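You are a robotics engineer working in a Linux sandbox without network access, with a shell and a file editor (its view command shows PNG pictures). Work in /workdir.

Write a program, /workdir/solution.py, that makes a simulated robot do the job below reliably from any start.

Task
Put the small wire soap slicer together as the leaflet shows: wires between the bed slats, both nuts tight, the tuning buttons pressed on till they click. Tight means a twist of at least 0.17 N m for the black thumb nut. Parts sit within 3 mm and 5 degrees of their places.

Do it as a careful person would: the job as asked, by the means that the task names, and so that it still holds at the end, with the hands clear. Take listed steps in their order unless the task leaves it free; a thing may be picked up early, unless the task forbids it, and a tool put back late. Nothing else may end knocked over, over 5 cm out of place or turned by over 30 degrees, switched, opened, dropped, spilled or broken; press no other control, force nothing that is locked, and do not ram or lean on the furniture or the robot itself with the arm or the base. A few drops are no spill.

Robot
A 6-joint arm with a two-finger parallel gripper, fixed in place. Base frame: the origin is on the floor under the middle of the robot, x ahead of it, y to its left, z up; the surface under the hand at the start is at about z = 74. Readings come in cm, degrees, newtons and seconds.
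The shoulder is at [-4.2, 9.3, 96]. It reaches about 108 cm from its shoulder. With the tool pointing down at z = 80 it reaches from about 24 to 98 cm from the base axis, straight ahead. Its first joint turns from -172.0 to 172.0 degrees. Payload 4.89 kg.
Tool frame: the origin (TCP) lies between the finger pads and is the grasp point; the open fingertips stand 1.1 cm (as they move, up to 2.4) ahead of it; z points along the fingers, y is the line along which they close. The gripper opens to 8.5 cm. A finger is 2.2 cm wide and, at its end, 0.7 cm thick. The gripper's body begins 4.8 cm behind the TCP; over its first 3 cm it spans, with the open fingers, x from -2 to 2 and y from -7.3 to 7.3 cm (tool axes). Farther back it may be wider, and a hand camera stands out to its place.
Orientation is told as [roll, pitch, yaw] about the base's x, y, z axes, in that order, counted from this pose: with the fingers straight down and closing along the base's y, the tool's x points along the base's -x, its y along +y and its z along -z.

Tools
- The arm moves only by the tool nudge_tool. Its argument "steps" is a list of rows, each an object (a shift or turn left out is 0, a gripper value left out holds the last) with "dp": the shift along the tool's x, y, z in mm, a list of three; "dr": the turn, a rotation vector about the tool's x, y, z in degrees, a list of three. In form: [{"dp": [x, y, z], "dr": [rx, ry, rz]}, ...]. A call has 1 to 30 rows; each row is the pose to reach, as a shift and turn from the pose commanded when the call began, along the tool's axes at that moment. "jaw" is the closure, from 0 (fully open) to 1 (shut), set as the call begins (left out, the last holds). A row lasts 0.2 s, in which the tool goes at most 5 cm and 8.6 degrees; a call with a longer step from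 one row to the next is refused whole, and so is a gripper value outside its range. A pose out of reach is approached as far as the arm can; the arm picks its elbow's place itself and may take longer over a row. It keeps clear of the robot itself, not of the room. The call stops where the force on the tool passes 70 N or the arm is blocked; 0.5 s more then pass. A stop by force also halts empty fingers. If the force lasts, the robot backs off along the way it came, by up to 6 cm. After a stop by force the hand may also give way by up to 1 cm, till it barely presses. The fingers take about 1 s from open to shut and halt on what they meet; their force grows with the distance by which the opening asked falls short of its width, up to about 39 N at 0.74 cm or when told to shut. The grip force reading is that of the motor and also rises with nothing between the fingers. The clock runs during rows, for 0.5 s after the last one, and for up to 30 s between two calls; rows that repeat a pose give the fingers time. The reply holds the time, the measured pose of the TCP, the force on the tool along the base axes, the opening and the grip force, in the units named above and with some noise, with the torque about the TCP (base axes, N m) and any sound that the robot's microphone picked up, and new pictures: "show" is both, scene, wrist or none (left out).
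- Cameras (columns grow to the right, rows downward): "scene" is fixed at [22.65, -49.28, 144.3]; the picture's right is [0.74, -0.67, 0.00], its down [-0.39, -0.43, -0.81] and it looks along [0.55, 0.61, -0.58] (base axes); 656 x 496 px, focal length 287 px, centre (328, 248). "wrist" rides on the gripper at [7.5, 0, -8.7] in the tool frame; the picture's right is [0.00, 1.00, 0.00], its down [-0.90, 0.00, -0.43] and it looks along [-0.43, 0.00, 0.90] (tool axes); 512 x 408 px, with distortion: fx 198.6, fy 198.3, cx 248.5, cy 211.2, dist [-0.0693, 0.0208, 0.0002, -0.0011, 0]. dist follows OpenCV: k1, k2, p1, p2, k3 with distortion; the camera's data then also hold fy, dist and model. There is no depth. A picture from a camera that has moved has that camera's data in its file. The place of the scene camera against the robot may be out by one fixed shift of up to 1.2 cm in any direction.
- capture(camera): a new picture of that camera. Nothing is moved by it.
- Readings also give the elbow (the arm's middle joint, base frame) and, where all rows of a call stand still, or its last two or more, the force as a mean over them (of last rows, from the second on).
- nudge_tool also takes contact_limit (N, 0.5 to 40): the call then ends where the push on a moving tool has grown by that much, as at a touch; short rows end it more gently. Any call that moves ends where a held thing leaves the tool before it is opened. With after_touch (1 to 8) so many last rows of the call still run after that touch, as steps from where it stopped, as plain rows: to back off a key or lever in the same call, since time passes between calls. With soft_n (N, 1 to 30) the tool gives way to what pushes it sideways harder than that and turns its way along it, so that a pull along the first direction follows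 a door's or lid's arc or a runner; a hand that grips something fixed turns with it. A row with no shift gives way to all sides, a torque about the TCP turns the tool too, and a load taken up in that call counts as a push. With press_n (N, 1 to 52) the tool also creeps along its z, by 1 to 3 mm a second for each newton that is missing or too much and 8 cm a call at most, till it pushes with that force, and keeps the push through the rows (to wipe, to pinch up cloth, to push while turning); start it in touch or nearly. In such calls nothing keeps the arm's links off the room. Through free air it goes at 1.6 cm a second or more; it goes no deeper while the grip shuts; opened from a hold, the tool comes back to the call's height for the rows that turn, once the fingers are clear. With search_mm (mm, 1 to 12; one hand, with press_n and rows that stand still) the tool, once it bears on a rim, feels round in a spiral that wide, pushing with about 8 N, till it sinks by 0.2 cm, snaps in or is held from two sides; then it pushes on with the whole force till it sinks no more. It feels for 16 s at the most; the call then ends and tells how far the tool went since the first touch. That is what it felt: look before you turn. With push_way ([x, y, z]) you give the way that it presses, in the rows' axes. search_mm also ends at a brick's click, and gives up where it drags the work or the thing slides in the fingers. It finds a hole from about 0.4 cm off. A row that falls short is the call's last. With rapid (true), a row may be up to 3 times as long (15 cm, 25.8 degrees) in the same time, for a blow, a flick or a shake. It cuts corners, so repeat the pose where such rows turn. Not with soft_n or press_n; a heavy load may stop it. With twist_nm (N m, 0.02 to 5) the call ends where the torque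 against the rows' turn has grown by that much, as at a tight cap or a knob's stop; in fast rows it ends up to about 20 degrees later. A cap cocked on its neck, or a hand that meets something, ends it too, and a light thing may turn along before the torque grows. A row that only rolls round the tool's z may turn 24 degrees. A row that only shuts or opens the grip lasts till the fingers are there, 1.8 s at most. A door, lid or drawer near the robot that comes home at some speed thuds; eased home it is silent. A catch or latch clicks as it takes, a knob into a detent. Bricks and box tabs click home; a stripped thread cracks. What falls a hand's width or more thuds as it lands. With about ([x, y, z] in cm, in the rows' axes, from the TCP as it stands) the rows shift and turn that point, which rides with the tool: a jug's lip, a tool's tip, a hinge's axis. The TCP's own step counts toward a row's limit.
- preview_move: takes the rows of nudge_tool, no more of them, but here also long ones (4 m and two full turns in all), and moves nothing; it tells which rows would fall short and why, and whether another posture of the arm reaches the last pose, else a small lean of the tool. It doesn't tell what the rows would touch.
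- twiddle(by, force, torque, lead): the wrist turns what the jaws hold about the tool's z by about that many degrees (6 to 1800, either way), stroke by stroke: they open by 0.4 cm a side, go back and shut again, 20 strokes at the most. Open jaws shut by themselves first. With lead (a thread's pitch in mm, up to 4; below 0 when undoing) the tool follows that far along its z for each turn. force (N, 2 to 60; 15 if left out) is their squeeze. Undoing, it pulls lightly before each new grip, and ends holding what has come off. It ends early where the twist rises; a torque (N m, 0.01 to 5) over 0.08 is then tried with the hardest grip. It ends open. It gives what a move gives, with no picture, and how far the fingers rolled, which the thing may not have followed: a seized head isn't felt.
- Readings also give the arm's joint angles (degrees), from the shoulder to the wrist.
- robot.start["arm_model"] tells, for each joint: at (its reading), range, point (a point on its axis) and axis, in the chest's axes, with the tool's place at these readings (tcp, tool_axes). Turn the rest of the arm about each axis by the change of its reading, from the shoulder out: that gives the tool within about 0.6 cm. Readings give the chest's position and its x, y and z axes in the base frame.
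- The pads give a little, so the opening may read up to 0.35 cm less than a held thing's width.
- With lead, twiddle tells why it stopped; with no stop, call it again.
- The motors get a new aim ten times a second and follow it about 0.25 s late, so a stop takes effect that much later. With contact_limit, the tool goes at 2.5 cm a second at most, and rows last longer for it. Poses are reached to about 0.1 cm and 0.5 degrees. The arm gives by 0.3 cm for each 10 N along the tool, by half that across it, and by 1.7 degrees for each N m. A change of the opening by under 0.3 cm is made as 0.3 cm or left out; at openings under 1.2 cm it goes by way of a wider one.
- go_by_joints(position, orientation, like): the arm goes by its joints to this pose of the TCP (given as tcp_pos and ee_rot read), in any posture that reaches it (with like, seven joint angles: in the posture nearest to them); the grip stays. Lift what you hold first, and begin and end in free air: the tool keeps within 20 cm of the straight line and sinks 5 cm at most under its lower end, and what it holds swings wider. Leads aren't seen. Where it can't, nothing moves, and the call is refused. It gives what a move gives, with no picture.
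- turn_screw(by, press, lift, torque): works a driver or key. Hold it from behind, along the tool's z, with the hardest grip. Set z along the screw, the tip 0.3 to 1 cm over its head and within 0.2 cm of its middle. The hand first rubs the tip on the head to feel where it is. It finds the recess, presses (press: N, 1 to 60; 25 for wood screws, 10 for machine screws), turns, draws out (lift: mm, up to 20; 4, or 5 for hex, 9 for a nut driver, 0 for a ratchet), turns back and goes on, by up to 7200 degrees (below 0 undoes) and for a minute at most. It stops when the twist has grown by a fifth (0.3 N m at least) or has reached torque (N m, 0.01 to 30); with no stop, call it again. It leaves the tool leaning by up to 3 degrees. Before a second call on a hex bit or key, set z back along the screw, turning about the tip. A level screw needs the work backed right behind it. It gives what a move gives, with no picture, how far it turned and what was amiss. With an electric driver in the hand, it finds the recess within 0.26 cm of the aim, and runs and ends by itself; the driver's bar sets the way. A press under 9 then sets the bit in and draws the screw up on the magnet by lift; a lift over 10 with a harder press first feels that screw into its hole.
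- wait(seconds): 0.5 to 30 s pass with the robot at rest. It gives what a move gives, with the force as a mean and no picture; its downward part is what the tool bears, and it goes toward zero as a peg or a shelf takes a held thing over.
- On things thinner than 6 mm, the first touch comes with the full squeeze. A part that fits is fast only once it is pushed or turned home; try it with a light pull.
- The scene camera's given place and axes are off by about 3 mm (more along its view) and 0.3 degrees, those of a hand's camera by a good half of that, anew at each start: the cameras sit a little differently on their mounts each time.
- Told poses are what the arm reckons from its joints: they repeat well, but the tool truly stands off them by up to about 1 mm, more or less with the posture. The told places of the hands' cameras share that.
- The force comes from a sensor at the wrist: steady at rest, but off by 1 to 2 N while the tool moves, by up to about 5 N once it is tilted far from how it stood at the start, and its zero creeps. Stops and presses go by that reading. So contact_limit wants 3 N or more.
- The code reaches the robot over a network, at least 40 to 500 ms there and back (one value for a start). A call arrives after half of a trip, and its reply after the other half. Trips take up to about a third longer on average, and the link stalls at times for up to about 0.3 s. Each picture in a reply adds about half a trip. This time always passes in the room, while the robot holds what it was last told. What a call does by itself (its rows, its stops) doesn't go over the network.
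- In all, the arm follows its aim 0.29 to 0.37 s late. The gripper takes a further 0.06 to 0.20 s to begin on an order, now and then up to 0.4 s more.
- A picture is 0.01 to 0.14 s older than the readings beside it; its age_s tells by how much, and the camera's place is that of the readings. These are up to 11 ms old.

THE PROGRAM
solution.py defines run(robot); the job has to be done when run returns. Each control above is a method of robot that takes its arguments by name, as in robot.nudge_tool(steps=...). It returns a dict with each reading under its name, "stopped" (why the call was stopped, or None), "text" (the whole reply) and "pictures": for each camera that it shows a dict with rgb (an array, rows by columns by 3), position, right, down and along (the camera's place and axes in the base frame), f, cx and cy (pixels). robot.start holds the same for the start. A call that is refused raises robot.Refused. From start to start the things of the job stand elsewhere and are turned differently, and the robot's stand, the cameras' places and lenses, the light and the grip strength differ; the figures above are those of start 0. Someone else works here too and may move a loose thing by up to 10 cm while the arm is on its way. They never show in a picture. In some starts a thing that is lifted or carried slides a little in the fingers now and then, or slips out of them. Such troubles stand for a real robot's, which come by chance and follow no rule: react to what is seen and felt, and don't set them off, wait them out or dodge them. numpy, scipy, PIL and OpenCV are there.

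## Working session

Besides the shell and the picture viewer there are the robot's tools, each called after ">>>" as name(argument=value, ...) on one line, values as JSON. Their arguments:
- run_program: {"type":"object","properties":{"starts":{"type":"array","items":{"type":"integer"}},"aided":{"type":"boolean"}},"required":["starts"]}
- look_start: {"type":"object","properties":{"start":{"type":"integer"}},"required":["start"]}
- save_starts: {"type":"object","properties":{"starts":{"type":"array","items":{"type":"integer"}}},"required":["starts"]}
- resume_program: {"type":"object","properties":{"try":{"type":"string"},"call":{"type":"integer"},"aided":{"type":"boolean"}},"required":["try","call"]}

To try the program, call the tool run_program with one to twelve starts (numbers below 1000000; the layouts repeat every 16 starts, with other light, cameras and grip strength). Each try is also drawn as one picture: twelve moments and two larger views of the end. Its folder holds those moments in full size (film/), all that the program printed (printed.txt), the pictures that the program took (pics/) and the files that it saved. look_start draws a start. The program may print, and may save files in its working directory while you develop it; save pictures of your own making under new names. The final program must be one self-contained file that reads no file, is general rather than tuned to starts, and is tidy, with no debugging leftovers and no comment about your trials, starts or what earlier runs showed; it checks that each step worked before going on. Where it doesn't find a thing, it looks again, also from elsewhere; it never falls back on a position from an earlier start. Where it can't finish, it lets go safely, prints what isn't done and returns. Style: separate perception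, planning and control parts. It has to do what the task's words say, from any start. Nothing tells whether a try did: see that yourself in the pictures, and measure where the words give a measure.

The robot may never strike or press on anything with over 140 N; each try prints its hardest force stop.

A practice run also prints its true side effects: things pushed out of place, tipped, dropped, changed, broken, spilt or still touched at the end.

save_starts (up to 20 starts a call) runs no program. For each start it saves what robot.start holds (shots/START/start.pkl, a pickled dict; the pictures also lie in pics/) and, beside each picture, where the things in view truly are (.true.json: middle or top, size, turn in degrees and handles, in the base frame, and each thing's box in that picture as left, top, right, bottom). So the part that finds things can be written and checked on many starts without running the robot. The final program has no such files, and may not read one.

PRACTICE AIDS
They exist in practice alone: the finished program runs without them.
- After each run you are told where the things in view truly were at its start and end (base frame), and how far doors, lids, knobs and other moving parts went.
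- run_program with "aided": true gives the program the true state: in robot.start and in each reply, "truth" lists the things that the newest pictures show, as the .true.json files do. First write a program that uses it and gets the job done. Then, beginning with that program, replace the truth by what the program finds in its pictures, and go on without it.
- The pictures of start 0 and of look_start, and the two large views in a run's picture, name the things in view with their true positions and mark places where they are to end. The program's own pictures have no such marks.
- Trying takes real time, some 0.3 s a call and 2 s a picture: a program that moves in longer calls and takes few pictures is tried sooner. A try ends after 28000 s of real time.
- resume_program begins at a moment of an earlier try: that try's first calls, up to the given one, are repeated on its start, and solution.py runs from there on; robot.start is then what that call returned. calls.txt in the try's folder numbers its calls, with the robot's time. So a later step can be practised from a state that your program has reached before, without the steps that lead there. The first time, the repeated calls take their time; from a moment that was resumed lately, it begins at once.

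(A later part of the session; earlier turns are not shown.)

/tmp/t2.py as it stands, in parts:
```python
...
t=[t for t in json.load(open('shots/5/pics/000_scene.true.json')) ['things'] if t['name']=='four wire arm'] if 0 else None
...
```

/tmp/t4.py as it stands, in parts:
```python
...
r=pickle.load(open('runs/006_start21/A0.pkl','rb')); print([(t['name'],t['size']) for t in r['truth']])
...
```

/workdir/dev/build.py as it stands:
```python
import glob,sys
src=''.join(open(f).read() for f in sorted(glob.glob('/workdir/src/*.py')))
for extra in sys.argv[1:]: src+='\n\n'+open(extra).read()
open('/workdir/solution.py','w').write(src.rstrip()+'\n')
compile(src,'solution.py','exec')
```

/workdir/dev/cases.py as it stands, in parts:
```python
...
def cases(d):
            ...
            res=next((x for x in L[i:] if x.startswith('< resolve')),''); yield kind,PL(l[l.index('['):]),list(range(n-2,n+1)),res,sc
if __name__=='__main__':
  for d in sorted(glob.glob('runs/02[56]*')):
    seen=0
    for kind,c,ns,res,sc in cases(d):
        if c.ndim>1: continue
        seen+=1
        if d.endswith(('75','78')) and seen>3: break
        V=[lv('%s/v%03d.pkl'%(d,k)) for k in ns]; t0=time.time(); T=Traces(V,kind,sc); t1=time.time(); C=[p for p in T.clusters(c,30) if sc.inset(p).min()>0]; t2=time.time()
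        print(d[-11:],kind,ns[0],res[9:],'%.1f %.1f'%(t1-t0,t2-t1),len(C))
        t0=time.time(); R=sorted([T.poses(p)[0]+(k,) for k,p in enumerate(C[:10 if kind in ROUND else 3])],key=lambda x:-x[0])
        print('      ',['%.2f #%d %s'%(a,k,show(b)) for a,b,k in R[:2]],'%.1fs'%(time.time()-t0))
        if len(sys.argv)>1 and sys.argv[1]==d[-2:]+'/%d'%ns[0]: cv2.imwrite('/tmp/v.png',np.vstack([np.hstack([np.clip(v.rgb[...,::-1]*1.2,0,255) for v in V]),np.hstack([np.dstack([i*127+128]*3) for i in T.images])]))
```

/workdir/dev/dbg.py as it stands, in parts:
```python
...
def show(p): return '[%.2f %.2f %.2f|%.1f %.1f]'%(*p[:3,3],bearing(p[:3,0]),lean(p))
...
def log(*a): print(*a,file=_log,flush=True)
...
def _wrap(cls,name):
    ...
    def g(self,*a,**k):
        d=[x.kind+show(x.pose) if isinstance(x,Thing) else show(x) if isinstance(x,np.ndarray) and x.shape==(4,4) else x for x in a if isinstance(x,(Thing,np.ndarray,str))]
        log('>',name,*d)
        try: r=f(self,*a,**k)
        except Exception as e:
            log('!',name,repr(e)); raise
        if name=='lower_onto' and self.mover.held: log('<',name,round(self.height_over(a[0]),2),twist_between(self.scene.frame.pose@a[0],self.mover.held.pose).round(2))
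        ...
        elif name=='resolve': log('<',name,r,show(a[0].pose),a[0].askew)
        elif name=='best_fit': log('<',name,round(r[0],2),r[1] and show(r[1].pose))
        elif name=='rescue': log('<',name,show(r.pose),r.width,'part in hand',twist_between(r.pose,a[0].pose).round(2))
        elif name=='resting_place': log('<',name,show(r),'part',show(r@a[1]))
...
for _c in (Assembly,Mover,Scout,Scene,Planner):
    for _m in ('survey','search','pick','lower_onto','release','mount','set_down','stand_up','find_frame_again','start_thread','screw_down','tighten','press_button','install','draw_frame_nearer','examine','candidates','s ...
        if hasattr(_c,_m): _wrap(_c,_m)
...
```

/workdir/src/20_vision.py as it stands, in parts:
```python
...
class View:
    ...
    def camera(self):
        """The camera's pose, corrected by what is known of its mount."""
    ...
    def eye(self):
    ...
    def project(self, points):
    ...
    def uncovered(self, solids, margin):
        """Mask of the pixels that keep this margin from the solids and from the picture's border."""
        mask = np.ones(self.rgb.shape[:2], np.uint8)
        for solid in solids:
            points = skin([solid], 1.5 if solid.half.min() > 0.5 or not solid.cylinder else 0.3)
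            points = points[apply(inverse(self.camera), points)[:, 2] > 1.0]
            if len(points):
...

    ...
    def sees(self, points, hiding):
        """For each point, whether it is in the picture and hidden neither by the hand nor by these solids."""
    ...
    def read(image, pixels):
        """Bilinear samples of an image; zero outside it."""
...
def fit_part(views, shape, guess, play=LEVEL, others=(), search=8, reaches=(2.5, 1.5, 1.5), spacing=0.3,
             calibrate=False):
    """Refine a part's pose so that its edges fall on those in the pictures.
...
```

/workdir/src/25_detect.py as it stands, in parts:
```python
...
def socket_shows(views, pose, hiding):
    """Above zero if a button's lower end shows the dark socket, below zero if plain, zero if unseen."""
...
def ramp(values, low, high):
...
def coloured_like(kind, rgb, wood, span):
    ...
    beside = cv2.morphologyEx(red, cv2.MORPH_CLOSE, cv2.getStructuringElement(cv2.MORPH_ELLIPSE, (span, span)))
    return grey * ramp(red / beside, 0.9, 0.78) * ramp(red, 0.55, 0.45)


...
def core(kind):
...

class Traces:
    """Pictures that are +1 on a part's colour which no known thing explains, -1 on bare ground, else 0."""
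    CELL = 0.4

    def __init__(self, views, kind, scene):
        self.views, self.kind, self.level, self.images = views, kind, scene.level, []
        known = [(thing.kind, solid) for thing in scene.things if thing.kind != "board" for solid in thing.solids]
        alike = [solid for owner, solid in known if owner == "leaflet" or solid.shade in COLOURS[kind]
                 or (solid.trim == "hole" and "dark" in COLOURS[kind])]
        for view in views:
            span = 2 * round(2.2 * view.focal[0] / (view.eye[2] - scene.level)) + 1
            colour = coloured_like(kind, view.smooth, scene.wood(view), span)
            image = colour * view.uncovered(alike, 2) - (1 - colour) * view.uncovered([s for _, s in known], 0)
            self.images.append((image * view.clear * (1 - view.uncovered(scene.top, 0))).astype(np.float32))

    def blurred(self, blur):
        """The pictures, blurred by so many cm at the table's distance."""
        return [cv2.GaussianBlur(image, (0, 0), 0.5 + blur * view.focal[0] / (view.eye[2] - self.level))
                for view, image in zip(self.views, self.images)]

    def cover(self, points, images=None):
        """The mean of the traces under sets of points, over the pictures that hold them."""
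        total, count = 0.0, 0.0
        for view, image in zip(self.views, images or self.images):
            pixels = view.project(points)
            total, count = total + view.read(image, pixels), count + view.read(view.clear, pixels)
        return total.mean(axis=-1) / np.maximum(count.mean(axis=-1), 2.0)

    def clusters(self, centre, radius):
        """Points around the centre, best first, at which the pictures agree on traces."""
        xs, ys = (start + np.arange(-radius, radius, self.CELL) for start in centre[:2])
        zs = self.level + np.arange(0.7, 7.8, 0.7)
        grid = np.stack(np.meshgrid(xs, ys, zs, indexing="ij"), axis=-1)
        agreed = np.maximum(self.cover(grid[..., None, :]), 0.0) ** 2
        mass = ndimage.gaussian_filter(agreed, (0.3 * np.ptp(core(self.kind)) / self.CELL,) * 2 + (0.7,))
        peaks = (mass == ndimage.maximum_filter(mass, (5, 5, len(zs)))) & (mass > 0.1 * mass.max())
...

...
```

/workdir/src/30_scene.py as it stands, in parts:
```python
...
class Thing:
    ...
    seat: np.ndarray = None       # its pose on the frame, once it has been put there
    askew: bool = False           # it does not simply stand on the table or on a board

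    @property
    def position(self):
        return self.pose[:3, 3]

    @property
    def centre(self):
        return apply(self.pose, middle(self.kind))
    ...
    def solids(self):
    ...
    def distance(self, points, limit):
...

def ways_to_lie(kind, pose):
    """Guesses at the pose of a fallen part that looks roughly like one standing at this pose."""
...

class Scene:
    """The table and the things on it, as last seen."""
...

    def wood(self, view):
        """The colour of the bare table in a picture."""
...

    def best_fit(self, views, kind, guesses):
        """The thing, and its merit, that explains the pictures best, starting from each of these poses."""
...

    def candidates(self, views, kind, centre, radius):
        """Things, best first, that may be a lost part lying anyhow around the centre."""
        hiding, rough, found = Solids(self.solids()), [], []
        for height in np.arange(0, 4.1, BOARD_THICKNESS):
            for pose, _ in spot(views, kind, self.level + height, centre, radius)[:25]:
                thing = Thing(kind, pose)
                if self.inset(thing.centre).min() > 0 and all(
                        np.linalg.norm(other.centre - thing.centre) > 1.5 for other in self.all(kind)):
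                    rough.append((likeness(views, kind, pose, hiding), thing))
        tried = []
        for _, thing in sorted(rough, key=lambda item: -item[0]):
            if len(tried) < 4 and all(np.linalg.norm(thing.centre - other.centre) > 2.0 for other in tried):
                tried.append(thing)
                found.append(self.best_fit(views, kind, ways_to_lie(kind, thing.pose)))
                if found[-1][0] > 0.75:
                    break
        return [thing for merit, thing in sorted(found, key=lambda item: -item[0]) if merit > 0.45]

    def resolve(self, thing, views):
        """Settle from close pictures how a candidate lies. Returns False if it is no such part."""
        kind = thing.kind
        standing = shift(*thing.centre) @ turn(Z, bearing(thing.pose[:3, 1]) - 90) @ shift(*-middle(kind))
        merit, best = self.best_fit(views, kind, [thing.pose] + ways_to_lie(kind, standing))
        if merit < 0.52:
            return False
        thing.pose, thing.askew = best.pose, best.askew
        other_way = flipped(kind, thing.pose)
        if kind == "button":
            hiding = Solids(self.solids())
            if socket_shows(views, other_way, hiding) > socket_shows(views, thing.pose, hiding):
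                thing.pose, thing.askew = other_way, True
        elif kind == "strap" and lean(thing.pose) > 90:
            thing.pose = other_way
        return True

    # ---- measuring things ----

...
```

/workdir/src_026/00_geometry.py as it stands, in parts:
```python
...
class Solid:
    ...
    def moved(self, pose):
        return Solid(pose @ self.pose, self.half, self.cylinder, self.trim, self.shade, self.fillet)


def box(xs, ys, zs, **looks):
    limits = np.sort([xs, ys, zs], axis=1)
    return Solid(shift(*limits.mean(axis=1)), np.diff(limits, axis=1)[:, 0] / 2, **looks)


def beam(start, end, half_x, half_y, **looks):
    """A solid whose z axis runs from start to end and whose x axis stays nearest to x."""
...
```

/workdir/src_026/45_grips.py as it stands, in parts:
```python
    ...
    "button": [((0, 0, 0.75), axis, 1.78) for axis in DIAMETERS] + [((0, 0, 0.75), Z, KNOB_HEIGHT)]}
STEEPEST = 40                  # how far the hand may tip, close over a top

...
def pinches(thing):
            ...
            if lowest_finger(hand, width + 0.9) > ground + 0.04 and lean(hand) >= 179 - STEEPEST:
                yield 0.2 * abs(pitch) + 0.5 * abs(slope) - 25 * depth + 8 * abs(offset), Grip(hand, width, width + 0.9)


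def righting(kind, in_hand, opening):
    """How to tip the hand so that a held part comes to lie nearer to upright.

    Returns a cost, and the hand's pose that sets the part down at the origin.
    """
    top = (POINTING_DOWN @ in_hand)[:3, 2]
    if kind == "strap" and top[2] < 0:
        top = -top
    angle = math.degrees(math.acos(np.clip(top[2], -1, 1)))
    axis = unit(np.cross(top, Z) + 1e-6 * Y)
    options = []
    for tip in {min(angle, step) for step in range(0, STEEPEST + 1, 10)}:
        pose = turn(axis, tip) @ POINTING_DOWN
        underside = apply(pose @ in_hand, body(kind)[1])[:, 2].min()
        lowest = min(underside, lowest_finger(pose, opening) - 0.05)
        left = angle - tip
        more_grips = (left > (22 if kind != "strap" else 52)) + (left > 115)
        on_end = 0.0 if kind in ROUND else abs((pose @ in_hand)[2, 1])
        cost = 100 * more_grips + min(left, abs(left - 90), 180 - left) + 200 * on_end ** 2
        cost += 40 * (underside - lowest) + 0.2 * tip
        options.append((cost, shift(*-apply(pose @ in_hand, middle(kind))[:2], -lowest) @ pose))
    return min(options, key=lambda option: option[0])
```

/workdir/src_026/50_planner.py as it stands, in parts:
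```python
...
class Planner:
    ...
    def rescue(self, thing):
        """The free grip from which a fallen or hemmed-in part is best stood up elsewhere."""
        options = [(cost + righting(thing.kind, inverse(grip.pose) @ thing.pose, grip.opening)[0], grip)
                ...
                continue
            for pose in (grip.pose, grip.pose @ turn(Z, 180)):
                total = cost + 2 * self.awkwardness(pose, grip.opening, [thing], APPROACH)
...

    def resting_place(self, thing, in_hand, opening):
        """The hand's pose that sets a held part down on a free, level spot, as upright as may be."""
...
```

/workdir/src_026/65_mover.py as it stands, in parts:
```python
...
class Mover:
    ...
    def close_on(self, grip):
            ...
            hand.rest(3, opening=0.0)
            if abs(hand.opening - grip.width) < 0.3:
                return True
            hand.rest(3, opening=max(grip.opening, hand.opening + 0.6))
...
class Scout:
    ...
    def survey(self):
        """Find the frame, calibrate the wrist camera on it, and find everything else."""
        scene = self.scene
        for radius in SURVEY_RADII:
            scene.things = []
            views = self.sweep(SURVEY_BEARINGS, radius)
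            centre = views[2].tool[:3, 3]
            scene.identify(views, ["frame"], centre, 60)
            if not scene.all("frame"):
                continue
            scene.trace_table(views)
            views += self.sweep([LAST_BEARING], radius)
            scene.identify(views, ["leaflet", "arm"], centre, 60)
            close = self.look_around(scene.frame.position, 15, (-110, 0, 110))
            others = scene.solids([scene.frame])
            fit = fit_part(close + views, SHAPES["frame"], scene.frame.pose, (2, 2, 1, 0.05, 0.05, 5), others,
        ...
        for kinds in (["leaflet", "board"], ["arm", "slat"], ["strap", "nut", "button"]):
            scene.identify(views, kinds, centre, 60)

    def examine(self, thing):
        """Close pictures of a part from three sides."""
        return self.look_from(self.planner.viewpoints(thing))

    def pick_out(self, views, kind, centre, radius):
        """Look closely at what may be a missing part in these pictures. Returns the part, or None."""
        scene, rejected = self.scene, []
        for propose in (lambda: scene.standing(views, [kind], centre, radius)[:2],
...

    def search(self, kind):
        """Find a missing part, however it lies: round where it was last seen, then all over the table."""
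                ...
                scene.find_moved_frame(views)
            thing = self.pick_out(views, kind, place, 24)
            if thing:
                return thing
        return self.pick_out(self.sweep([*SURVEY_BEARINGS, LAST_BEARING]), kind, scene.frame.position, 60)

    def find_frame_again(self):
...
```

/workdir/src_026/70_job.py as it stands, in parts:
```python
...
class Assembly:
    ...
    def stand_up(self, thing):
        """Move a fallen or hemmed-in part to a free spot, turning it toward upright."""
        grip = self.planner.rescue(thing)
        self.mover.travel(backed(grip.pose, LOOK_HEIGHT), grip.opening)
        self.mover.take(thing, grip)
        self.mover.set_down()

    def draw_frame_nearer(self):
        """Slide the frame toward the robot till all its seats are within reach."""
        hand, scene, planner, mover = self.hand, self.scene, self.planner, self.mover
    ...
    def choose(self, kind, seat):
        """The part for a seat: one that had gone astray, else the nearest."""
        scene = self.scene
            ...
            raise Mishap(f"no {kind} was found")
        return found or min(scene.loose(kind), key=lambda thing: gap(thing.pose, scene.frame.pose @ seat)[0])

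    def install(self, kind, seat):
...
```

View /tmp/v.png

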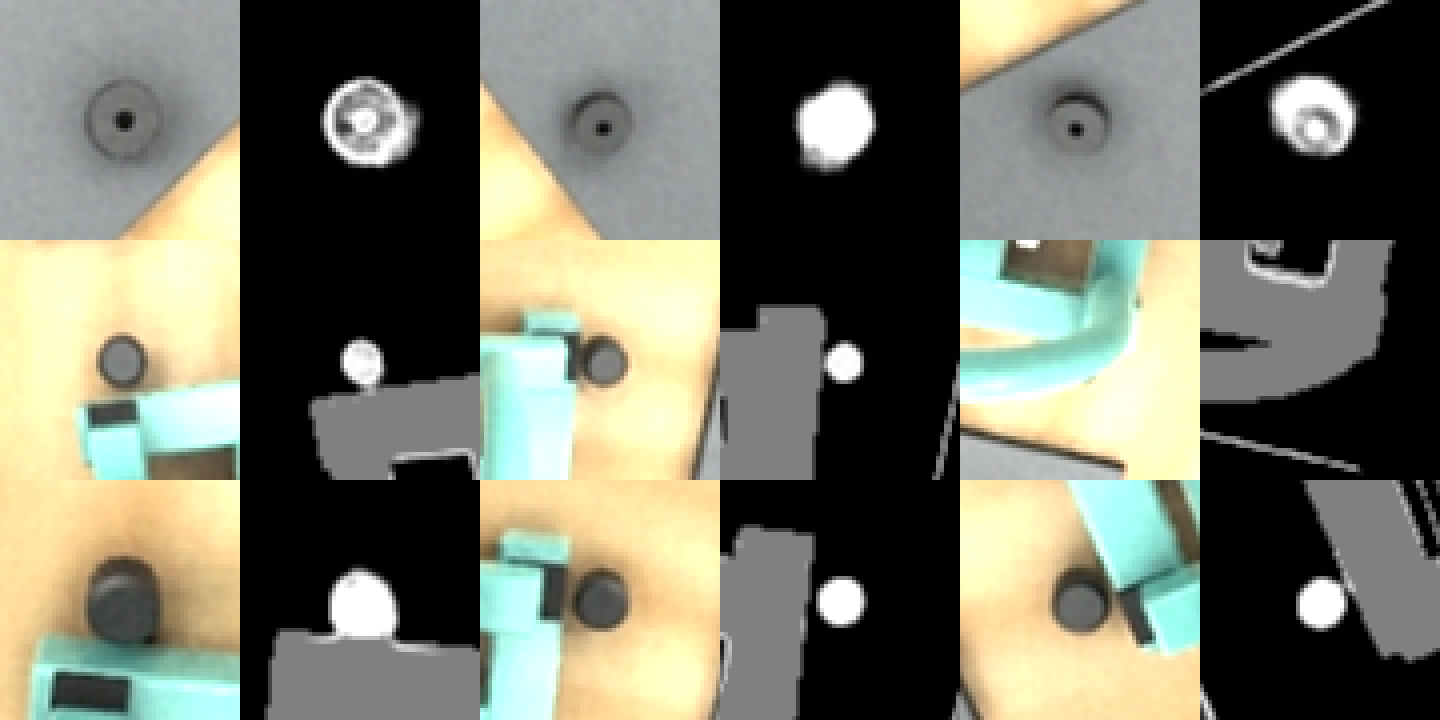

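```bash
cd /workdir && grep -n -A22 '^> stand_up' runs/026_start64/log.txt | cut -c1-150 | sed -n '1,24p'; grep -E '^< (rescue|resting)' runs/026_start64/log.txt | cut -c1-150
python - <<'E'
p='src/20_vision.py'; s=open(p).read()
s=s.replace('''        for solid in solids:
            points = skin([solid], 1.5 if solid.half.min() > 0.5 or not solid.cylinder else 0.3)
''','''        for piece in (piece for solid in solids for piece in solid.pieces(8.0)):
            points = skin([piece], min(1.5, piece.half[0]) if piece.cylinder else 4.0)
''')
open(p,'w').write(s)
p='src/00_geometry.py'; s=open(p).read()
s=s.replace('''self.trim, self.shade, self.fillet)

''','''self.trim, self.shade, self.fillet)

    def pieces(self, size):
        """The solid, cut into pieces no longer than the size."""
        counts = np.ceil(2 * self.half / size).astype(int)
        return [Solid(self.pose @ shift(*((2 * np.array(index) + 1) / counts - 1) * self.half), self.half / counts,
                      self.cylinder) for index in np.ndindex(*counts)]

''')
open(p,'w').write(s)

p='src/25_detect.py'; s=open(p).read()
s=s.replace("ramp(red / beside, 0.9, 0.78) * ramp(red, 0.55, 0.45)","ramp(red / beside, 0.92, 0.82) * ramp(red, 0.62, 0.5)")
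a=s.index('class Traces:'); b=s.index('    def blurred')
s=s[:a]+'''class Traces:
    """Where the pictures show a part's colour that no known thing explains.

    The images are +1 there, -1 on bare ground, and 0 wherever the part could be hidden.
    """
    CELL = 0.4

    def __init__(self, views, kind, scene):
        self.views, self.kind, self.level, self.hiding = views, kind, scene.level, Solids(scene.solids())
        shades = COLOURS[kind]
        alike = [solid for thing in scene.things if thing.kind != "board" for solid in thing.solids
                 if thing.kind == "leaflet" or solid.shade in shades or (solid.trim == "hole" and "dark" in shades)]
        self.colours, self.telling, self.images = [], [], []
        for view in views:
            span = 2 * round(2.2 * self.scale(view)) + 1
            colour = coloured_like(kind, view.smooth, scene.wood(view), span).astype(np.float32)
            telling = view.clear * (1 - view.uncovered([scene.top], 0)) * view.uncovered(alike, 2)
            self.colours.append(colour)
            self.telling.append(telling)
            self.images.append(telling * (colour - (1 - colour) * view.uncovered(scene.solids(), 0)))

    def scale(self, view):
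        """Pixels for each cm of the table under the camera."""
        return view.focal[0] / (view.eye[2] - self.level)

    def agreement(self, pose):
        """The share of a part at this pose that has its colour, as far as the pictures tell."""
        points, coloured, told = apply(pose, core(self.kind)), 0.0, 0.0
        for view, colour, telling in zip(self.views, self.colours, self.telling):
            pixels = view.project(points)
            weights = view.read(telling, pixels) * view.sees(points, self.hiding)
            coloured, told = coloured + weights @ view.read(colour, pixels), told + weights.sum()
        return coloured / max(told, 0.8 * len(points))

'''+s[b:]
s=s.replace('''        """The pictures, blurred by so many cm at the table's distance."""
        return [cv2.GaussianBlur(image, (0, 0), 0.5 + blur * view.focal[0] / (view.eye[2] - self.level))
''','''        """The images, blurred by so many cm."""
        return [cv2.GaussianBlur(image, (0, 0), 0.5 + blur * self.scale(view))
''').replace('"""The mean of the traces under sets of points, over the pictures that hold them."""','"""The mean of the images under sets of points, over the pictures that hold them."""')
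open(p,'w').write(s)

p='src/30_scene.py'; s=open(p).read()
a=s.index('def ways_to_lie'); b=s.index('class Scene:'); s=s[:a]+s[b:]
a=s.index('    @property\n    def top'); b=s.index('    def wood')
s=s[:a]+'''    @property
    def top(self):
        us, vs = self.table_limits.T + (0.7, -0.7)
        return box(us, vs, (-0.1, 0)).moved(upright(0, 0, self.level, bearing(self.table_axes[0])))

'''+s[b:]
a=s.index('    def best_fit'); b=s.index('        other_way = flipped')
s=s[:a]+'''    def candidates(self, views, kind, centre, radius):
        """Things, best first, that may be a lost part lying anyhow around the centre."""
        traces, found = Traces(views, kind, self), []
        things = self.standing(views, [kind], centre, radius)[:2] + [
            Thing(kind, traces.poses(point)[0][1], askew=True)
            for point in traces.clusters(centre, radius)[:8 if kind in ROUND else 3]]
        for agreement, thing in sorted(((traces.agreement(thing.pose), thing) for thing in things),
                                       key=lambda item: -item[0]):
            if agreement > 0.55 and all(math.dist(thing.centre, other.centre) > 2.5 for other in found):
                found.append(thing)
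        return found[:3]

    def fits(self, views, kind, guesses):
        """The things, each with its merit, that explain the pictures best when starting from these poses."""
        others, shape = self.solids(), SHAPES[kind]
        fits = [fit_part(views, shape, guess, FALLEN, others, 10, (2.5, 1.5), 0.45) for guess in guesses]
        for fit in sorted(fits, key=lambda fit: -fit.merit)[:4]:
            fit = fit_part(views, shape, fit.pose, FALLEN, others, 5)
            yield fit.merit, Thing(kind, fit.pose, askew=True)
            guess, play = self.rest(kind, fit.pose)
            if lean(fit.pose) < 25 and abs(guess[2, 3] - fit.pose[2, 3]) < 0.5:
                standing = fit_part(views, shape, guess, play, others, 5)
                yield standing.merit + 0.04, Thing(kind, standing.pose)

    def resolve(self, thing, views):
        """Settle from close pictures how a candidate lies. Returns False if it is no such part."""
        kind, traces = thing.kind, Traces(views, thing.kind, self)
        poses = traces.poses(thing.centre)
        guesses = [pose for cover, pose in poses[:None if kind in ROUND else 8] if cover > 0.7 * poses[0][0]]
        options = [(merit, option) for merit, option in self.fits(views, kind, [thing.pose] + guesses)
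                   if merit > 0.5 and self.bears(option) and traces.agreement(option.pose) > 0.65]
        if not options:
            return False
        best = max(options, key=lambda option: option[0])[1]
        thing.pose, thing.askew = best.pose, best.askew
'''+s[b:]
s=s.replace('''        if kind == "button":
            hiding = Solids(self.solids())
            if socket_shows(views, other_way, hiding) > socket_shows(views, thing.pose, hiding):
''','''        if kind == "button":
            if socket_shows(views, other_way, traces.hiding) > socket_shows(views, thing.pose, traces.hiding):
''')
s=s.replace('''    askew: bool = False           # it does not simply stand on the table or on a board
''','''    askew: bool = False           # it does not simply stand on the table or on a board
    hemmed_in: bool = False       # no free grip on it was found
''')
open(p,'w').write(s)

p='src/65_mover.py'; s=open(p).read()
a=s.index('        scene, rejected = self.scene, []'); b=s.index('    def search(')
s=s[:a]+'''        scene = self.scene
        for thing in scene.candidates(views, kind, centre, radius):
            scene.things.append(thing)
            try:
                close = self.examine(thing)
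            finally:
                scene.things.remove(thing)
            if scene.resolve(thing, close):
                scene.things.append(thing)
                return thing
        return None

'''+s[b:]
s=s.replace('''        return self.pick_out(self.sweep([*SURVEY_BEARINGS, LAST_BEARING]), kind, scene.frame.position, 60)
''','''        for radius in SURVEY_RADII[1:]:
            thing = self.pick_out(self.sweep([*SURVEY_BEARINGS, LAST_BEARING], radius), kind, scene.frame.position, 60)
            if thing:
                return thing
        return None
''').replace("thing = self.pick_out(views, kind, place, 24)","thing = self.pick_out(views, kind, place, 30)")
s=s.replace('''            scene.identify(views, kinds, centre, 60)

    def examine''','''            scene.identify(views, kinds, centre, 60)
        for kind in ("arm", "slat", "strap", "nut", "button"):
            while kind in scene.missing() and self.search(kind):
                pass

    def examine''')
s=s.replace("            if abs(hand.opening - grip.width) < 0.3:\n","            if -0.3 < hand.opening - grip.width < 0.65:\n")
open(p,'w').write(s)

p='src/45_grips.py'; s=open(p).read()
a=s.index('def righting(')
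s=s[:a]+'''def righting(kind, in_hand, opening):
    """How to tip the hand so that a held part comes to lie nearer to upright.

    Returns a cost, and the hand's pose that sets the part down at the origin.
    """
    top = (POINTING_DOWN @ in_hand)[:3, 2]
    if kind == "strap" and top[2] < 0:
        top = -top
    angle = math.degrees(math.acos(np.clip(top[2], -1, 1)))
    tips = [min(angle, step) * unit(np.cross(top, Z) + 1e-6 * Y) for step in range(0, STEEPEST_DOWN + 1, 11)]
    tips += [side * STEEPEST_DOWN * X for side in SIDES if angle > 115]
    turns = Rotation.from_rotvec(tips, degrees=True).as_matrix()
    ups = turns[:, 2] @ POINTING_DOWN[:3, :3]
    underside = (ups @ apply(in_hand, body(kind)[1]).T).min(axis=1)
    lowest = np.minimum(underside, (ups @ hand_points(round(opening, 1)).T).min(axis=1) - 0.05)
    left = np.degrees(np.arccos(np.clip(turns[:, 2] @ top, -1, 1)))
    more_grips = np.sum([left > (52 if kind == "strap" else 22), left > 125], axis=0)
    on_end = 0.0 if kind in ROUND else ups @ in_hand[:3, 1]
    costs = (100 * more_grips + np.min([left, np.abs(left - 90), 180 - left], axis=0) + 200 * on_end ** 2
             + 40 * (underside - lowest) + 0.2 * np.linalg.norm(tips, axis=1))
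    pose = turn(tips[costs.argmin()]) @ POINTING_DOWN
    return costs.min(), shift(*-apply(pose @ in_hand, middle(kind))[:2], -lowest[costs.argmin()]) @ pose


'''
s=s.replace("STEEPEST = 40                  # how far the hand may tip, close over a top","STEEPEST, STEEPEST_DOWN = 40, 55      # how far the hand may tip to take a part, and to set it down")
s=s.replace('''                yield 0.2 * abs(pitch) + 0.5 * abs(slope) - 25 * depth + 8 * abs(offset), Grip(hand, width, width + 0.9)
''','''                cost = 0.2 * abs(pitch) + 0.5 * abs(slope) - 25 * depth + 8 * abs(offset)
                yield from ((cost, Grip(pose, width, width + 0.9)) for pose in (hand, hand @ turn(Z, 180)))
''')
open(p,'w').write(s)

p='src/50_planner.py'; s=open(p).read()
a=s.index('            for pose in (grip.pose, grip.pose @ turn(Z, 180)):'); b=s.index('    def resting_place')
s=s[:a]+'''            total = cost + 2 * self.awkwardness(grip.pose, grip.opening, [thing], APPROACH)
            if total < least and self.kinematics.spare(backed(grip.pose, LOOK_HEIGHT)) > 0:
                least, best = total, grip
        return best

'''+s[b:]
s=s.replace('"""The free grip from which a fallen or hemmed-in part is best stood up elsewhere."""','"""The free grip from which a fallen or hemmed-in part is best stood up elsewhere; None if there is none."""')
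open(p,'w').write(s)

p='src/70_job.py'; s=open(p).read()
s=s.replace('''        grip = self.planner.rescue(thing)
''','''        grip = self.planner.rescue(thing)
        if grip is None:
            if thing.hemmed_in:
                self.scene.forget(thing)
            thing.hemmed_in = True
            raise Mishap(f"there is no free grip on the {thing.kind}")
''')
s=s.replace('''        """The part for a seat: one that had gone astray, else the nearest."""''','''        """The part for a seat: one that had gone astray, else the nearest; hemmed-in ones wait."""''')
s=s.replace('''min(scene.loose(kind), key=lambda thing: gap(thing.pose, scene.frame.pose @ seat)[0])''','''min(scene.loose(kind),
                            key=lambda thing: (thing.hemmed_in, gap(thing.pose, scene.frame.pose @ seat)[0]))''')
open(p,'w').write(s)

p='dev/cases.py'; s=open(p).read()
a=s.index("if __name__=='__main__':\n  for d in sorted(glob.glob('runs/02[56]")
s=s[:a]+'''if __name__=='__main__':
  sh=lambda p:'[%.1f %.1f %.1f|%.0f %.0f]'%(*p[:3,3],bearing(p[:3,1]),lean(p))
  for d in sorted(glob.glob('runs/02[56]*')):
    seen=0
    for kind,c,ns,res,sc in cases(d):
        seen+=1
        if d.endswith(('75','78')) and seen>8: break
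        V=[lv('%s/v%03d.pkl'%(d,k)) for k in ns]; t0=time.time(); T=Traces(V,kind,sc)
        if c.ndim==1: print(d[-2:],kind,ns[0],['%.2f%s'%(T.agreement(t.pose),sh(t.pose)) for t in sc.candidates(V,kind,c,30)],'%.0fs'%(time.time()-t0))
        else:
            th=Thing(kind,c); r=sc.resolve(th,V); print('      resolve',ns[0],r,sh(th.pose),'%.2f'%T.agreement(th.pose),th.askew,'was',res[10:],'%.0fs'%(time.time()-t0))
'''
open(p,'w').write(s)
E
python dev/cases.py
```

```text
190:> stand_up slat[68.46 39.33 75.68|154.7 90.1]
191-> rescue slat[68.46 39.33 75.68|154.7 90.1]
192-< rescue [69.55 39.34 77.51|156.0 179.9] 0.9 part in hand [  1.    -0.45   1.83 -71.5   65.7   65.7 ]
193-    #77 288s nudge22 {'jaw': 0.79} z8.00 F[ 0.2  0.8 -0.5] Tz0.03 w1.82 g0 
194-    #78 289s nudge3  z5.54 F[-0.2  0.3 -0.1] Tz0.02 w1.82 g0 
195-    #79 292s nudge5 {'contact_limit': 6} z3.52 F[-0.6  0.5  0.1] Tz0.02 w1.82 g0 
196-    #80 294s nudge3 {'jaw': 1.0} z3.53 F[-0.4  0.4  0.3] Tz0.03 w0.89 g28 
197-    #81 296s nudge3  z6.04 F[-0.6  0.6 -0.9] Tz0.00 w0.89 g28 
198-> set_down
199-> resting_place slat[68.44 39.33 78.19|154.7 90.1] [1.04 -0.46 1.85|0.4 90.0]
200-< resting_place [53.72 62.08 77.45|-45.0 180.0] part [54.79 61.67 75.60|-45.4 90.0]
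201-    #82 302s nudge23  z7.96 F[ 0.4  0.5 -1.1] Tz0.02 w0.89 g28 
202-    #83 304s nudge4  z5.93 F[-0.1  0.1 -0.2] Tz0.01 w0.89 g28 
203-    #84 307s nudge13 {'contact_limit': 4} z3.46 F[0.3 0.  1.9] Tz-0.01 w0.89 g28 
204-> release
205-    #85 309s nudge3 {'jaw': 0.79} z3.35 F[-0.1  0.2  0.5] Tz0.02 w1.85 g0 
206-    #86 311s nudge3  z6.87 F[-0.4  0.4 -0.3] Tz0.00 w1.85 g0 
207-< mount False
208-> search slat
209-    #87 317s nudge25 {'jaw': 0.0} z22.90 F[ 0.1  0.2 -0.9] Tz0.02 w8.51 g0 
210-    #88 320s nudge8 {'jaw': 0.0} z22.85 F[ 0.2  0.7 -0.5] Tz0.00 w8.51 g0 
211-    #89 321s nudge1 {'show': 'wrist'} z22.85 F[-0.1  0.6 -0.5] Tz0.00 w8.51 g0 
212-    #90 326s nudge17 {'jaw': 0.0} z22.85 F[ 0.   0.5 -0.5] Tz0.01 w8.51 g0 
--
< rescue [69.55 39.34 77.51|156.0 179.9] 0.9 part in hand [  1.    -0.45   1.83 -71.5   65.7   65.7 ]
< resting_place [53.72 62.08 77.45|-45.0 180.0] part [54.79 61.67 75.60|-45.4 90.0]
< rescue [61.08 65.43 77.79|-134.7 170.0] 0.68 part in hand [  0.31  -5.2    3.82 179.5    0.   -13.41]
< rescue [55.84 55.10 76.52|-135.2 140.0] 0.68 part in hand [ -2.24   5.2    3.58  -0.   129.3    0.  ]
< resting_place [11.83 71.13 78.29|135.0 140.0] part [15.11 75.23 74.10|-45.0 10.8]
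< rescue [32.20 43.34 76.91|-71.5 147.2] 0.68 part in hand [ -2.02  -5.2    3.18 155.63   0.    90.43]
< resting_place [10.84 78.55 78.07|-180.0 140.0] part [10.34 73.34 74.31|-179.9 20.2]
52 slat 10 ['0.99[56.2 47.8 75.1|45 8]'] 2s
      resolve 13 True [56.3 47.6 74.7|45 0] 0.94 False was True [56.32 47.63 74.70|-44.6 0.0] False 2s
61 nut 40 ['0.99[70.1 24.7 75.1|-0 90]'] 1s
      resolve 43 True [68.3 25.0 74.7|90 0] 0.97 False was True [68.27 25.04 74.70|0.0 0.0] False 2s
61 button 59 ['0.91[25.8 58.2 73.9|90 0]', '0.89[49.7 49.2 84.0|45 90]', '0.73[60.8 47.5 77.4|-90 90]'] 1s
      resolve 62 True [25.7 58.2 73.9|90 0] 0.91 False was True [25.72 58.20 73.86|-0.1 0.0] False 1s
61 button 67 ['1.00[51.3 47.5 81.7|45 90]', '0.96[54.1 47.0 79.8|45 90]', '0.94[48.6 44.4 81.4|-90 90]'] 1s
      resolve 70 True [25.7 58.2 73.9|90 0] 0.89 False was True [25.74 58.21 73.87|-0.1 0.0] False 1s
61 button 74 ['1.00[50.2 45.6 81.8|-90 90]', '1.00[52.3 46.1 80.3|-135 90]', '0.89[25.8 58.2 75.5|-90 180]'] 1s
      resolve 77 True [25.7 58.2 73.9|90 0] 0.90 False was True [25.73 58.21 73.86|-0.1 0.0] False 1s
64 slat 10 ['0.99[68.4 39.3 75.9|-24 91]'] 2s
      resolve 19 False [87.1 44.9 73.8|-134 0] 0.88 False was False [87.08 44.91 73.85|136.1 0.0] False 2s
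      resolve 30 True [68.5 39.3 75.7|-24 90] 0.90 True was True [68.46 39.33 75.68|154.7 90.1] True 2s
64 slat 33 ['1.00[55.0 61.7 75.5|135 88]'] 2s
      resolve 36 False [64.8 60.5 73.8|135 0] 0.01 False was True [64.09 61.08 74.08|-134.7 18.5] True 1s
64 slat 39 ['1.00[55.0 61.6 75.8|134 84]'] 2s
      resolve 42 False [79.1 47.6 73.8|133 0] 0.00 False was True [78.80 47.99 74.35|42.7 15.9] True 1s
64 slat 47 ['0.96[54.9 61.7 75.7|134 78]', '0.67[48.5 46.8 80.2|-171 32]'] 3s
      resolve 59 True [55.0 61.6 75.2|135 91] 0.95 True was True [55.01 61.63 75.23|-126.6 90.7] True 2s
64 slat 62 ['0.99[14.9 75.4 74.1|44 2]'] 2s
      resolve 65 True [14.9 75.4 73.8|44 0] 0.92 False was True [14.95 75.42 73.85|-46.4 0.0] False 2s
64 slat 69 ['0.98[37.4 47.7 76.6|11 86]'] 2s
      resolve 75 False [75.4 31.3 74.8|-136 0] 0.01 False was False [75.42 31.27 74.81|134.5 0.9] True 1s
      resolve 84 True [37.0 47.6 76.5|11 90] 0.85 True was True [36.96 47.62 76.48|11.8 90.3] True 2s
64 slat 87 ['1.00[10.4 73.4 74.0|-89 1]'] 2s
      resolve 90 True [10.4 73.4 73.8|-89 0] 0.98 False was True [10.39 73.40 73.84|-179.0 0.0] False 3s
64 arm 109 ['0.79[46.3 56.2 75.8|-38 8]'] 1s
      resolve 112 True [45.9 55.8 77.3|-38 17] 0.95 True was True [45.86 55.82 77.32|-128.2 16.9] True 3s
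64 strap 120 ['0.97[62.2 25.2 75.0|-149 13]'] 1s
      resolve 123 True [62.2 25.3 74.7|-150 0] 0.86 False was True [62.18 25.32 74.66|120.5 0.0] False 2s
64 nut 133 ['0.95[62.8 20.4 75.0|-135 90]'] 2s
      resolve 136 True [63.3 21.6 74.7|-0 0] 0.99 False was True [63.26 21.60 74.68|-135.0 0.0] False 2s
64 nut 143 ['0.97[43.4 53.6 80.3|-45 38]', '0.94[59.6 22.3 76.2|-45 90]', '0.86[43.1 58.0 77.7|-90 38]'] 2s
      resolve 146 True [59.7 22.4 74.7|-43 0] 0.99 False was True [59.69 22.42 74.66|-90.7 0.0] False 2s
64 nut 150 ['0.99[43.0 37.7 75.1|45 90]', '0.94[69.6 39.6 77.0|135 38]', '0.93[46.1 68.8 74.3|-135 38]'] 2s
      resolve 153 True [42.4 37.0 73.9|179 0] 0.96 False was True [42.37 36.99 73.86|-0.2 0.0] False 2s
64 button 160 [] 2s
      resolve 163 False [44.5 49.8 76.6|161 0] 0.11 False was True [45.80 49.41 75.65|-108.8 68.6] True 1s
67 slat 13 ['1.00[71.1 53.8 74.6|-178 3]'] 2s
      resolve 16 True [71.1 53.8 74.7|-178 6] 0.99 False was True [71.07 53.80 74.65|91.9 5.7] False 2s
67 slat 21 ['1.00[69.0 55.1 76.0|-158 93]', '0.73[32.5 65.0 79.1|158 41]'] 2s
      resolve 27 False [74.8 69.7 74.2|-56 0] 0.00 False was True [74.54 69.40 74.61|-145.9 4.7] True 1s
67 slat 34 ['0.99[68.9 55.0 76.3|-158 81]'] 2s
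      resolve 37 False [60.9 90.6 74.2|126 0] 0.00 False was True [60.65 90.59 74.31|-145.4 19.2] True 2s
67 slat 41 ['1.00[72.7 46.6 75.4|46 7]', '1.00[68.8 55.2 76.0|-159 101]', '0.96[85.2 68.8 76.0|-147 83]'] 3s
      resolve 44 True [72.7 46.5 75.0|46 0] 0.94 False was True [72.73 46.53 75.02|-44.0 0.0] False 2s
75 slat 10 ['0.98[75.1 35.8 75.5|39 74]', '0.89[38.7 48.7 76.3|-159 77]'] 2s
      resolve 13 False [80.2 54.1 73.7|-46 0] 0.01 False was True [79.98 54.00 74.04|43.3 5.0] True 1s
75 slat 18 ['0.93[75.1 35.9 75.5|37 78]', '0.76[44.1 48.4 81.1|-173 138]', '0.70[47.3 58.9 77.7|-165 30]'] 3s
      resolve 21 False [70.9 64.2 73.7|135 0] 0.00 False was False [70.92 64.25 73.72|45.3 0.0] False 1s
      resolve 24 False [74.6 60.7 73.7|-45 0] 0.00 False was False [74.57 60.69 73.72|-134.6 0.0] False 1s
      resolve 27 False [86.7 28.9 74.3|44 0] 0.00 False was False [86.74 28.92 74.34|-46.2 1.6] True 1s
      resolve 33 False [80.0 55.0 73.7|-45 0] 0.00 False was False [80.01 54.98 73.73|-134.6 0.0] False 1s
      resolve 42 False [59.2 76.8 73.7|135 0] 0.00 False was True [58.76 76.07 73.90|-134.6 20.2] True 1s
78 slat 12 ['0.99[67.3 60.1 74.1|59 6]', '0.89[65.7 32.0 75.7|-48 76]', '0.81[36.6 71.9 77.9|-27 99]'] 2s
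      resolve 15 True [67.3 60.0 73.9|60 0] 0.95 False was True [67.28 59.96 73.87|-30.2 0.0] False 2s
78 slat 22 ['0.99[62.5 60.2 74.2|106 3]', '0.95[65.5 31.9 75.8|-49 83]', '0.69[30.1 75.3 76.1|148 98]'] 2s
      resolve 25 True [65.8 62.2 73.9|107 0] 0.99 False was False [62.53 60.30 73.86|16.6 0.0] False 2s
      resolve 31 True [65.8 62.2 73.9|107 0] 0.98 False was True [65.82 62.24 73.87|17.4 0.0] False 2s
78 arm 46 ['0.93[36.7 92.0 74.7|60 0]', '0.90[29.0 97.8 76.0|-143 6]'] 3s
      resolve 55 True [36.7 91.9 74.7|60 0] 0.92 False was True [36.69 91.90 74.68|-30.0 0.0] False 5s
78 arm 59 ['0.93[36.7 91.9 74.7|60 0]'] 4s
```

```bash
cd /workdir && python - <<'E'
p='src/30_scene.py'; s=open(p).read()
a=s.index("        for agreement, thing in sorted("); b=s.index("        return found[:3]")
s=s[:a]+'''        for thing in sorted(things, key=lambda thing: -traces.cover(apply(thing.pose, core(kind))[None])[0]):
            if traces.agreement(thing.pose) > 0.55 and all(math.dist(thing.centre, other.centre) > 2.5
                                                           for other in found):
                found.append(thing)
'''+s[b:]
open(p,'w').write(s)
p='dev/dbg.py'; s=open(p).read()
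s=s.replace("elif name=='rescue': log","elif name=='rescue' and r: log").replace("        elif name=='best_fit': log('<',name,round(r[0],2),r[1] and show(r[1].pose))\n","").replace("'standing','resolve','best_fit',","'resolve',")
s=s.replace("        log('>',name,*d)\n","""        log('>',name,*d)
        if name in('candidates','resolve'):
            _pk.dump(dict(level=self.level,axes=self.table_axes,limits=self.table_limits,things=[(t.kind,t.pose,t.seat,t.askew) for t in self.things],views=[v.n for v in (a[0] if name=='candidates' else a[1])],args=(a[1:] if name=='candidates' else (a[0].kind,a[0].pose))),open('s%03d_%s.pkl'%(_n[0],name),'wb'))
""")
open(p,'w').write(s)
E
python dev/cases.py | grep -v resolve | grep -E 'nut|button'; python dev/t4.py | tail -14; python dev/build.py dev/dbg.py dev/drop.py
```

```text
61 nut 40 ['0.99[70.1 24.7 75.1|-0 90]'] 2s
61 button 59 ['0.91[25.8 58.2 73.9|90 0]', '0.89[49.7 49.2 84.0|45 90]', '0.73[60.8 47.5 77.4|-90 90]'] 1s
61 button 67 ['0.83[25.7 58.2 73.9|90 0]', '0.94[48.6 44.4 81.4|-90 90]', '1.00[51.3 47.5 81.7|45 90]'] 1s
61 button 74 ['0.89[25.8 58.2 75.5|-90 180]', '1.00[52.2 46.2 81.2|-90 90]', '0.94[53.3 45.6 79.2|45 90]'] 2s
64 nut 133 ['0.95[62.8 20.4 75.0|-135 90]'] 3s
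64 nut 143 ['0.94[59.6 22.3 76.2|-45 90]', '0.97[43.4 53.6 80.3|-45 38]', '0.86[43.1 58.0 77.7|-90 38]'] 2s
64 nut 150 ['0.99[43.0 37.7 75.1|45 90]', '0.89[71.3 7.4 75.3|90 90]', '0.94[69.6 39.6 77.0|135 38]'] 2s
64 button 160 [] 1s
button lean 91 -> pick tilt 20 w1.78 room 0.38 mid in hand [ 0.5  0.  -0.1] | end tilt 22 part lean 89 drop 0.00 moved 4 1.7s 0.1s
slat lean 0 -> pick tilt 0 w0.68 room 0.45 mid in hand [ 0.   5.2 -0.5] | end tilt 0 part lean 0 drop 0.00 moved 0 0.2s 0.1s
slat lean 90 -> pick tilt 40 w0.68 room 0.43 mid in hand [ 0.77  5.2  -0.06] | end tilt 50 part lean 0 drop 0.00 moved 1 0.2s 0.1s
slat lean 90 -> pick tilt 40 w0.68 room 0.43 mid in hand [-0.77  5.2  -0.06] | end tilt 50 part lean 0 drop 0.00 moved 1 0.2s 0.1s
slat lean 165 -> pick tilt 10 w2.60 room 0.45 mid in hand [ 1.12 -0.    0.66] | end tilt 55 part lean 125 drop 0.00 moved 2 0.3s 0.1s
strap lean 0 -> pick tilt 0 w6.98 room 0.42 mid in hand [-0.   0.  -0.7] | end tilt 0 part lean 0 drop 0.00 moved 0 0.1s 0.1s
strap lean 90 -> pick tilt 30 w6.98 room 0.45 mid in hand [-0.5 -0.  -0.1] | end tilt 55 part lean 175 drop 0.00 moved 0 0.1s 0.1s
nut lean 0 -> pick tilt 0 w2.44 room 0.45 mid in hand [-0.    0.   -0.45] | end tilt 0 part lean 0 drop 0.00 moved 0 0.8s 0.1s
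nut lean 38 -> pick tilt 20 w2.44 room 0.45 mid in hand [ 0.08 -0.   -0.46] | end tilt 18 part lean 0 drop 0.00 moved 0 0.2s 0.1s
nut lean 90 -> pick tilt 40 w2.44 room 0.45 mid in hand [ 0.19 -0.   -0.24] | end tilt 50 part lean 0 drop 0.11 moved 1 0.1s 0.1s
nut lean 180 -> pick tilt 40 w2.44 room 0.45 mid in hand [-0.34 -0.   -0.29] | end tilt 44 part lean 96 drop 0.00 moved 1 0.9s 0.1s
button lean 0 -> pick tilt 0 w1.78 room 0.45 mid in hand [-0.   0.  -0.7] | end tilt 0 part lean 0 drop 0.00 moved 0 0.7s 0.1s
button lean 90 -> pick tilt 40 w1.78 room 0.45 mid in hand [ 0.   0.  -0.1] | end tilt 44 part lean 6 drop 0.01 moved 1 0.1s 0.1s
button lean 180 -> pick tilt 30 w1.78 room 0.45 mid in hand [-0.   0.  -0.1] | end tilt 55 part lean 95 drop 0.02 moved 1 0.4s 0.1s
```

```bash
cd /workdir && sed -i 's/left > 125\]/left > 130]/' src/45_grips.py && python dev/build.py dev/dbg.py dev/drop.py
```

```text
(no output)
```

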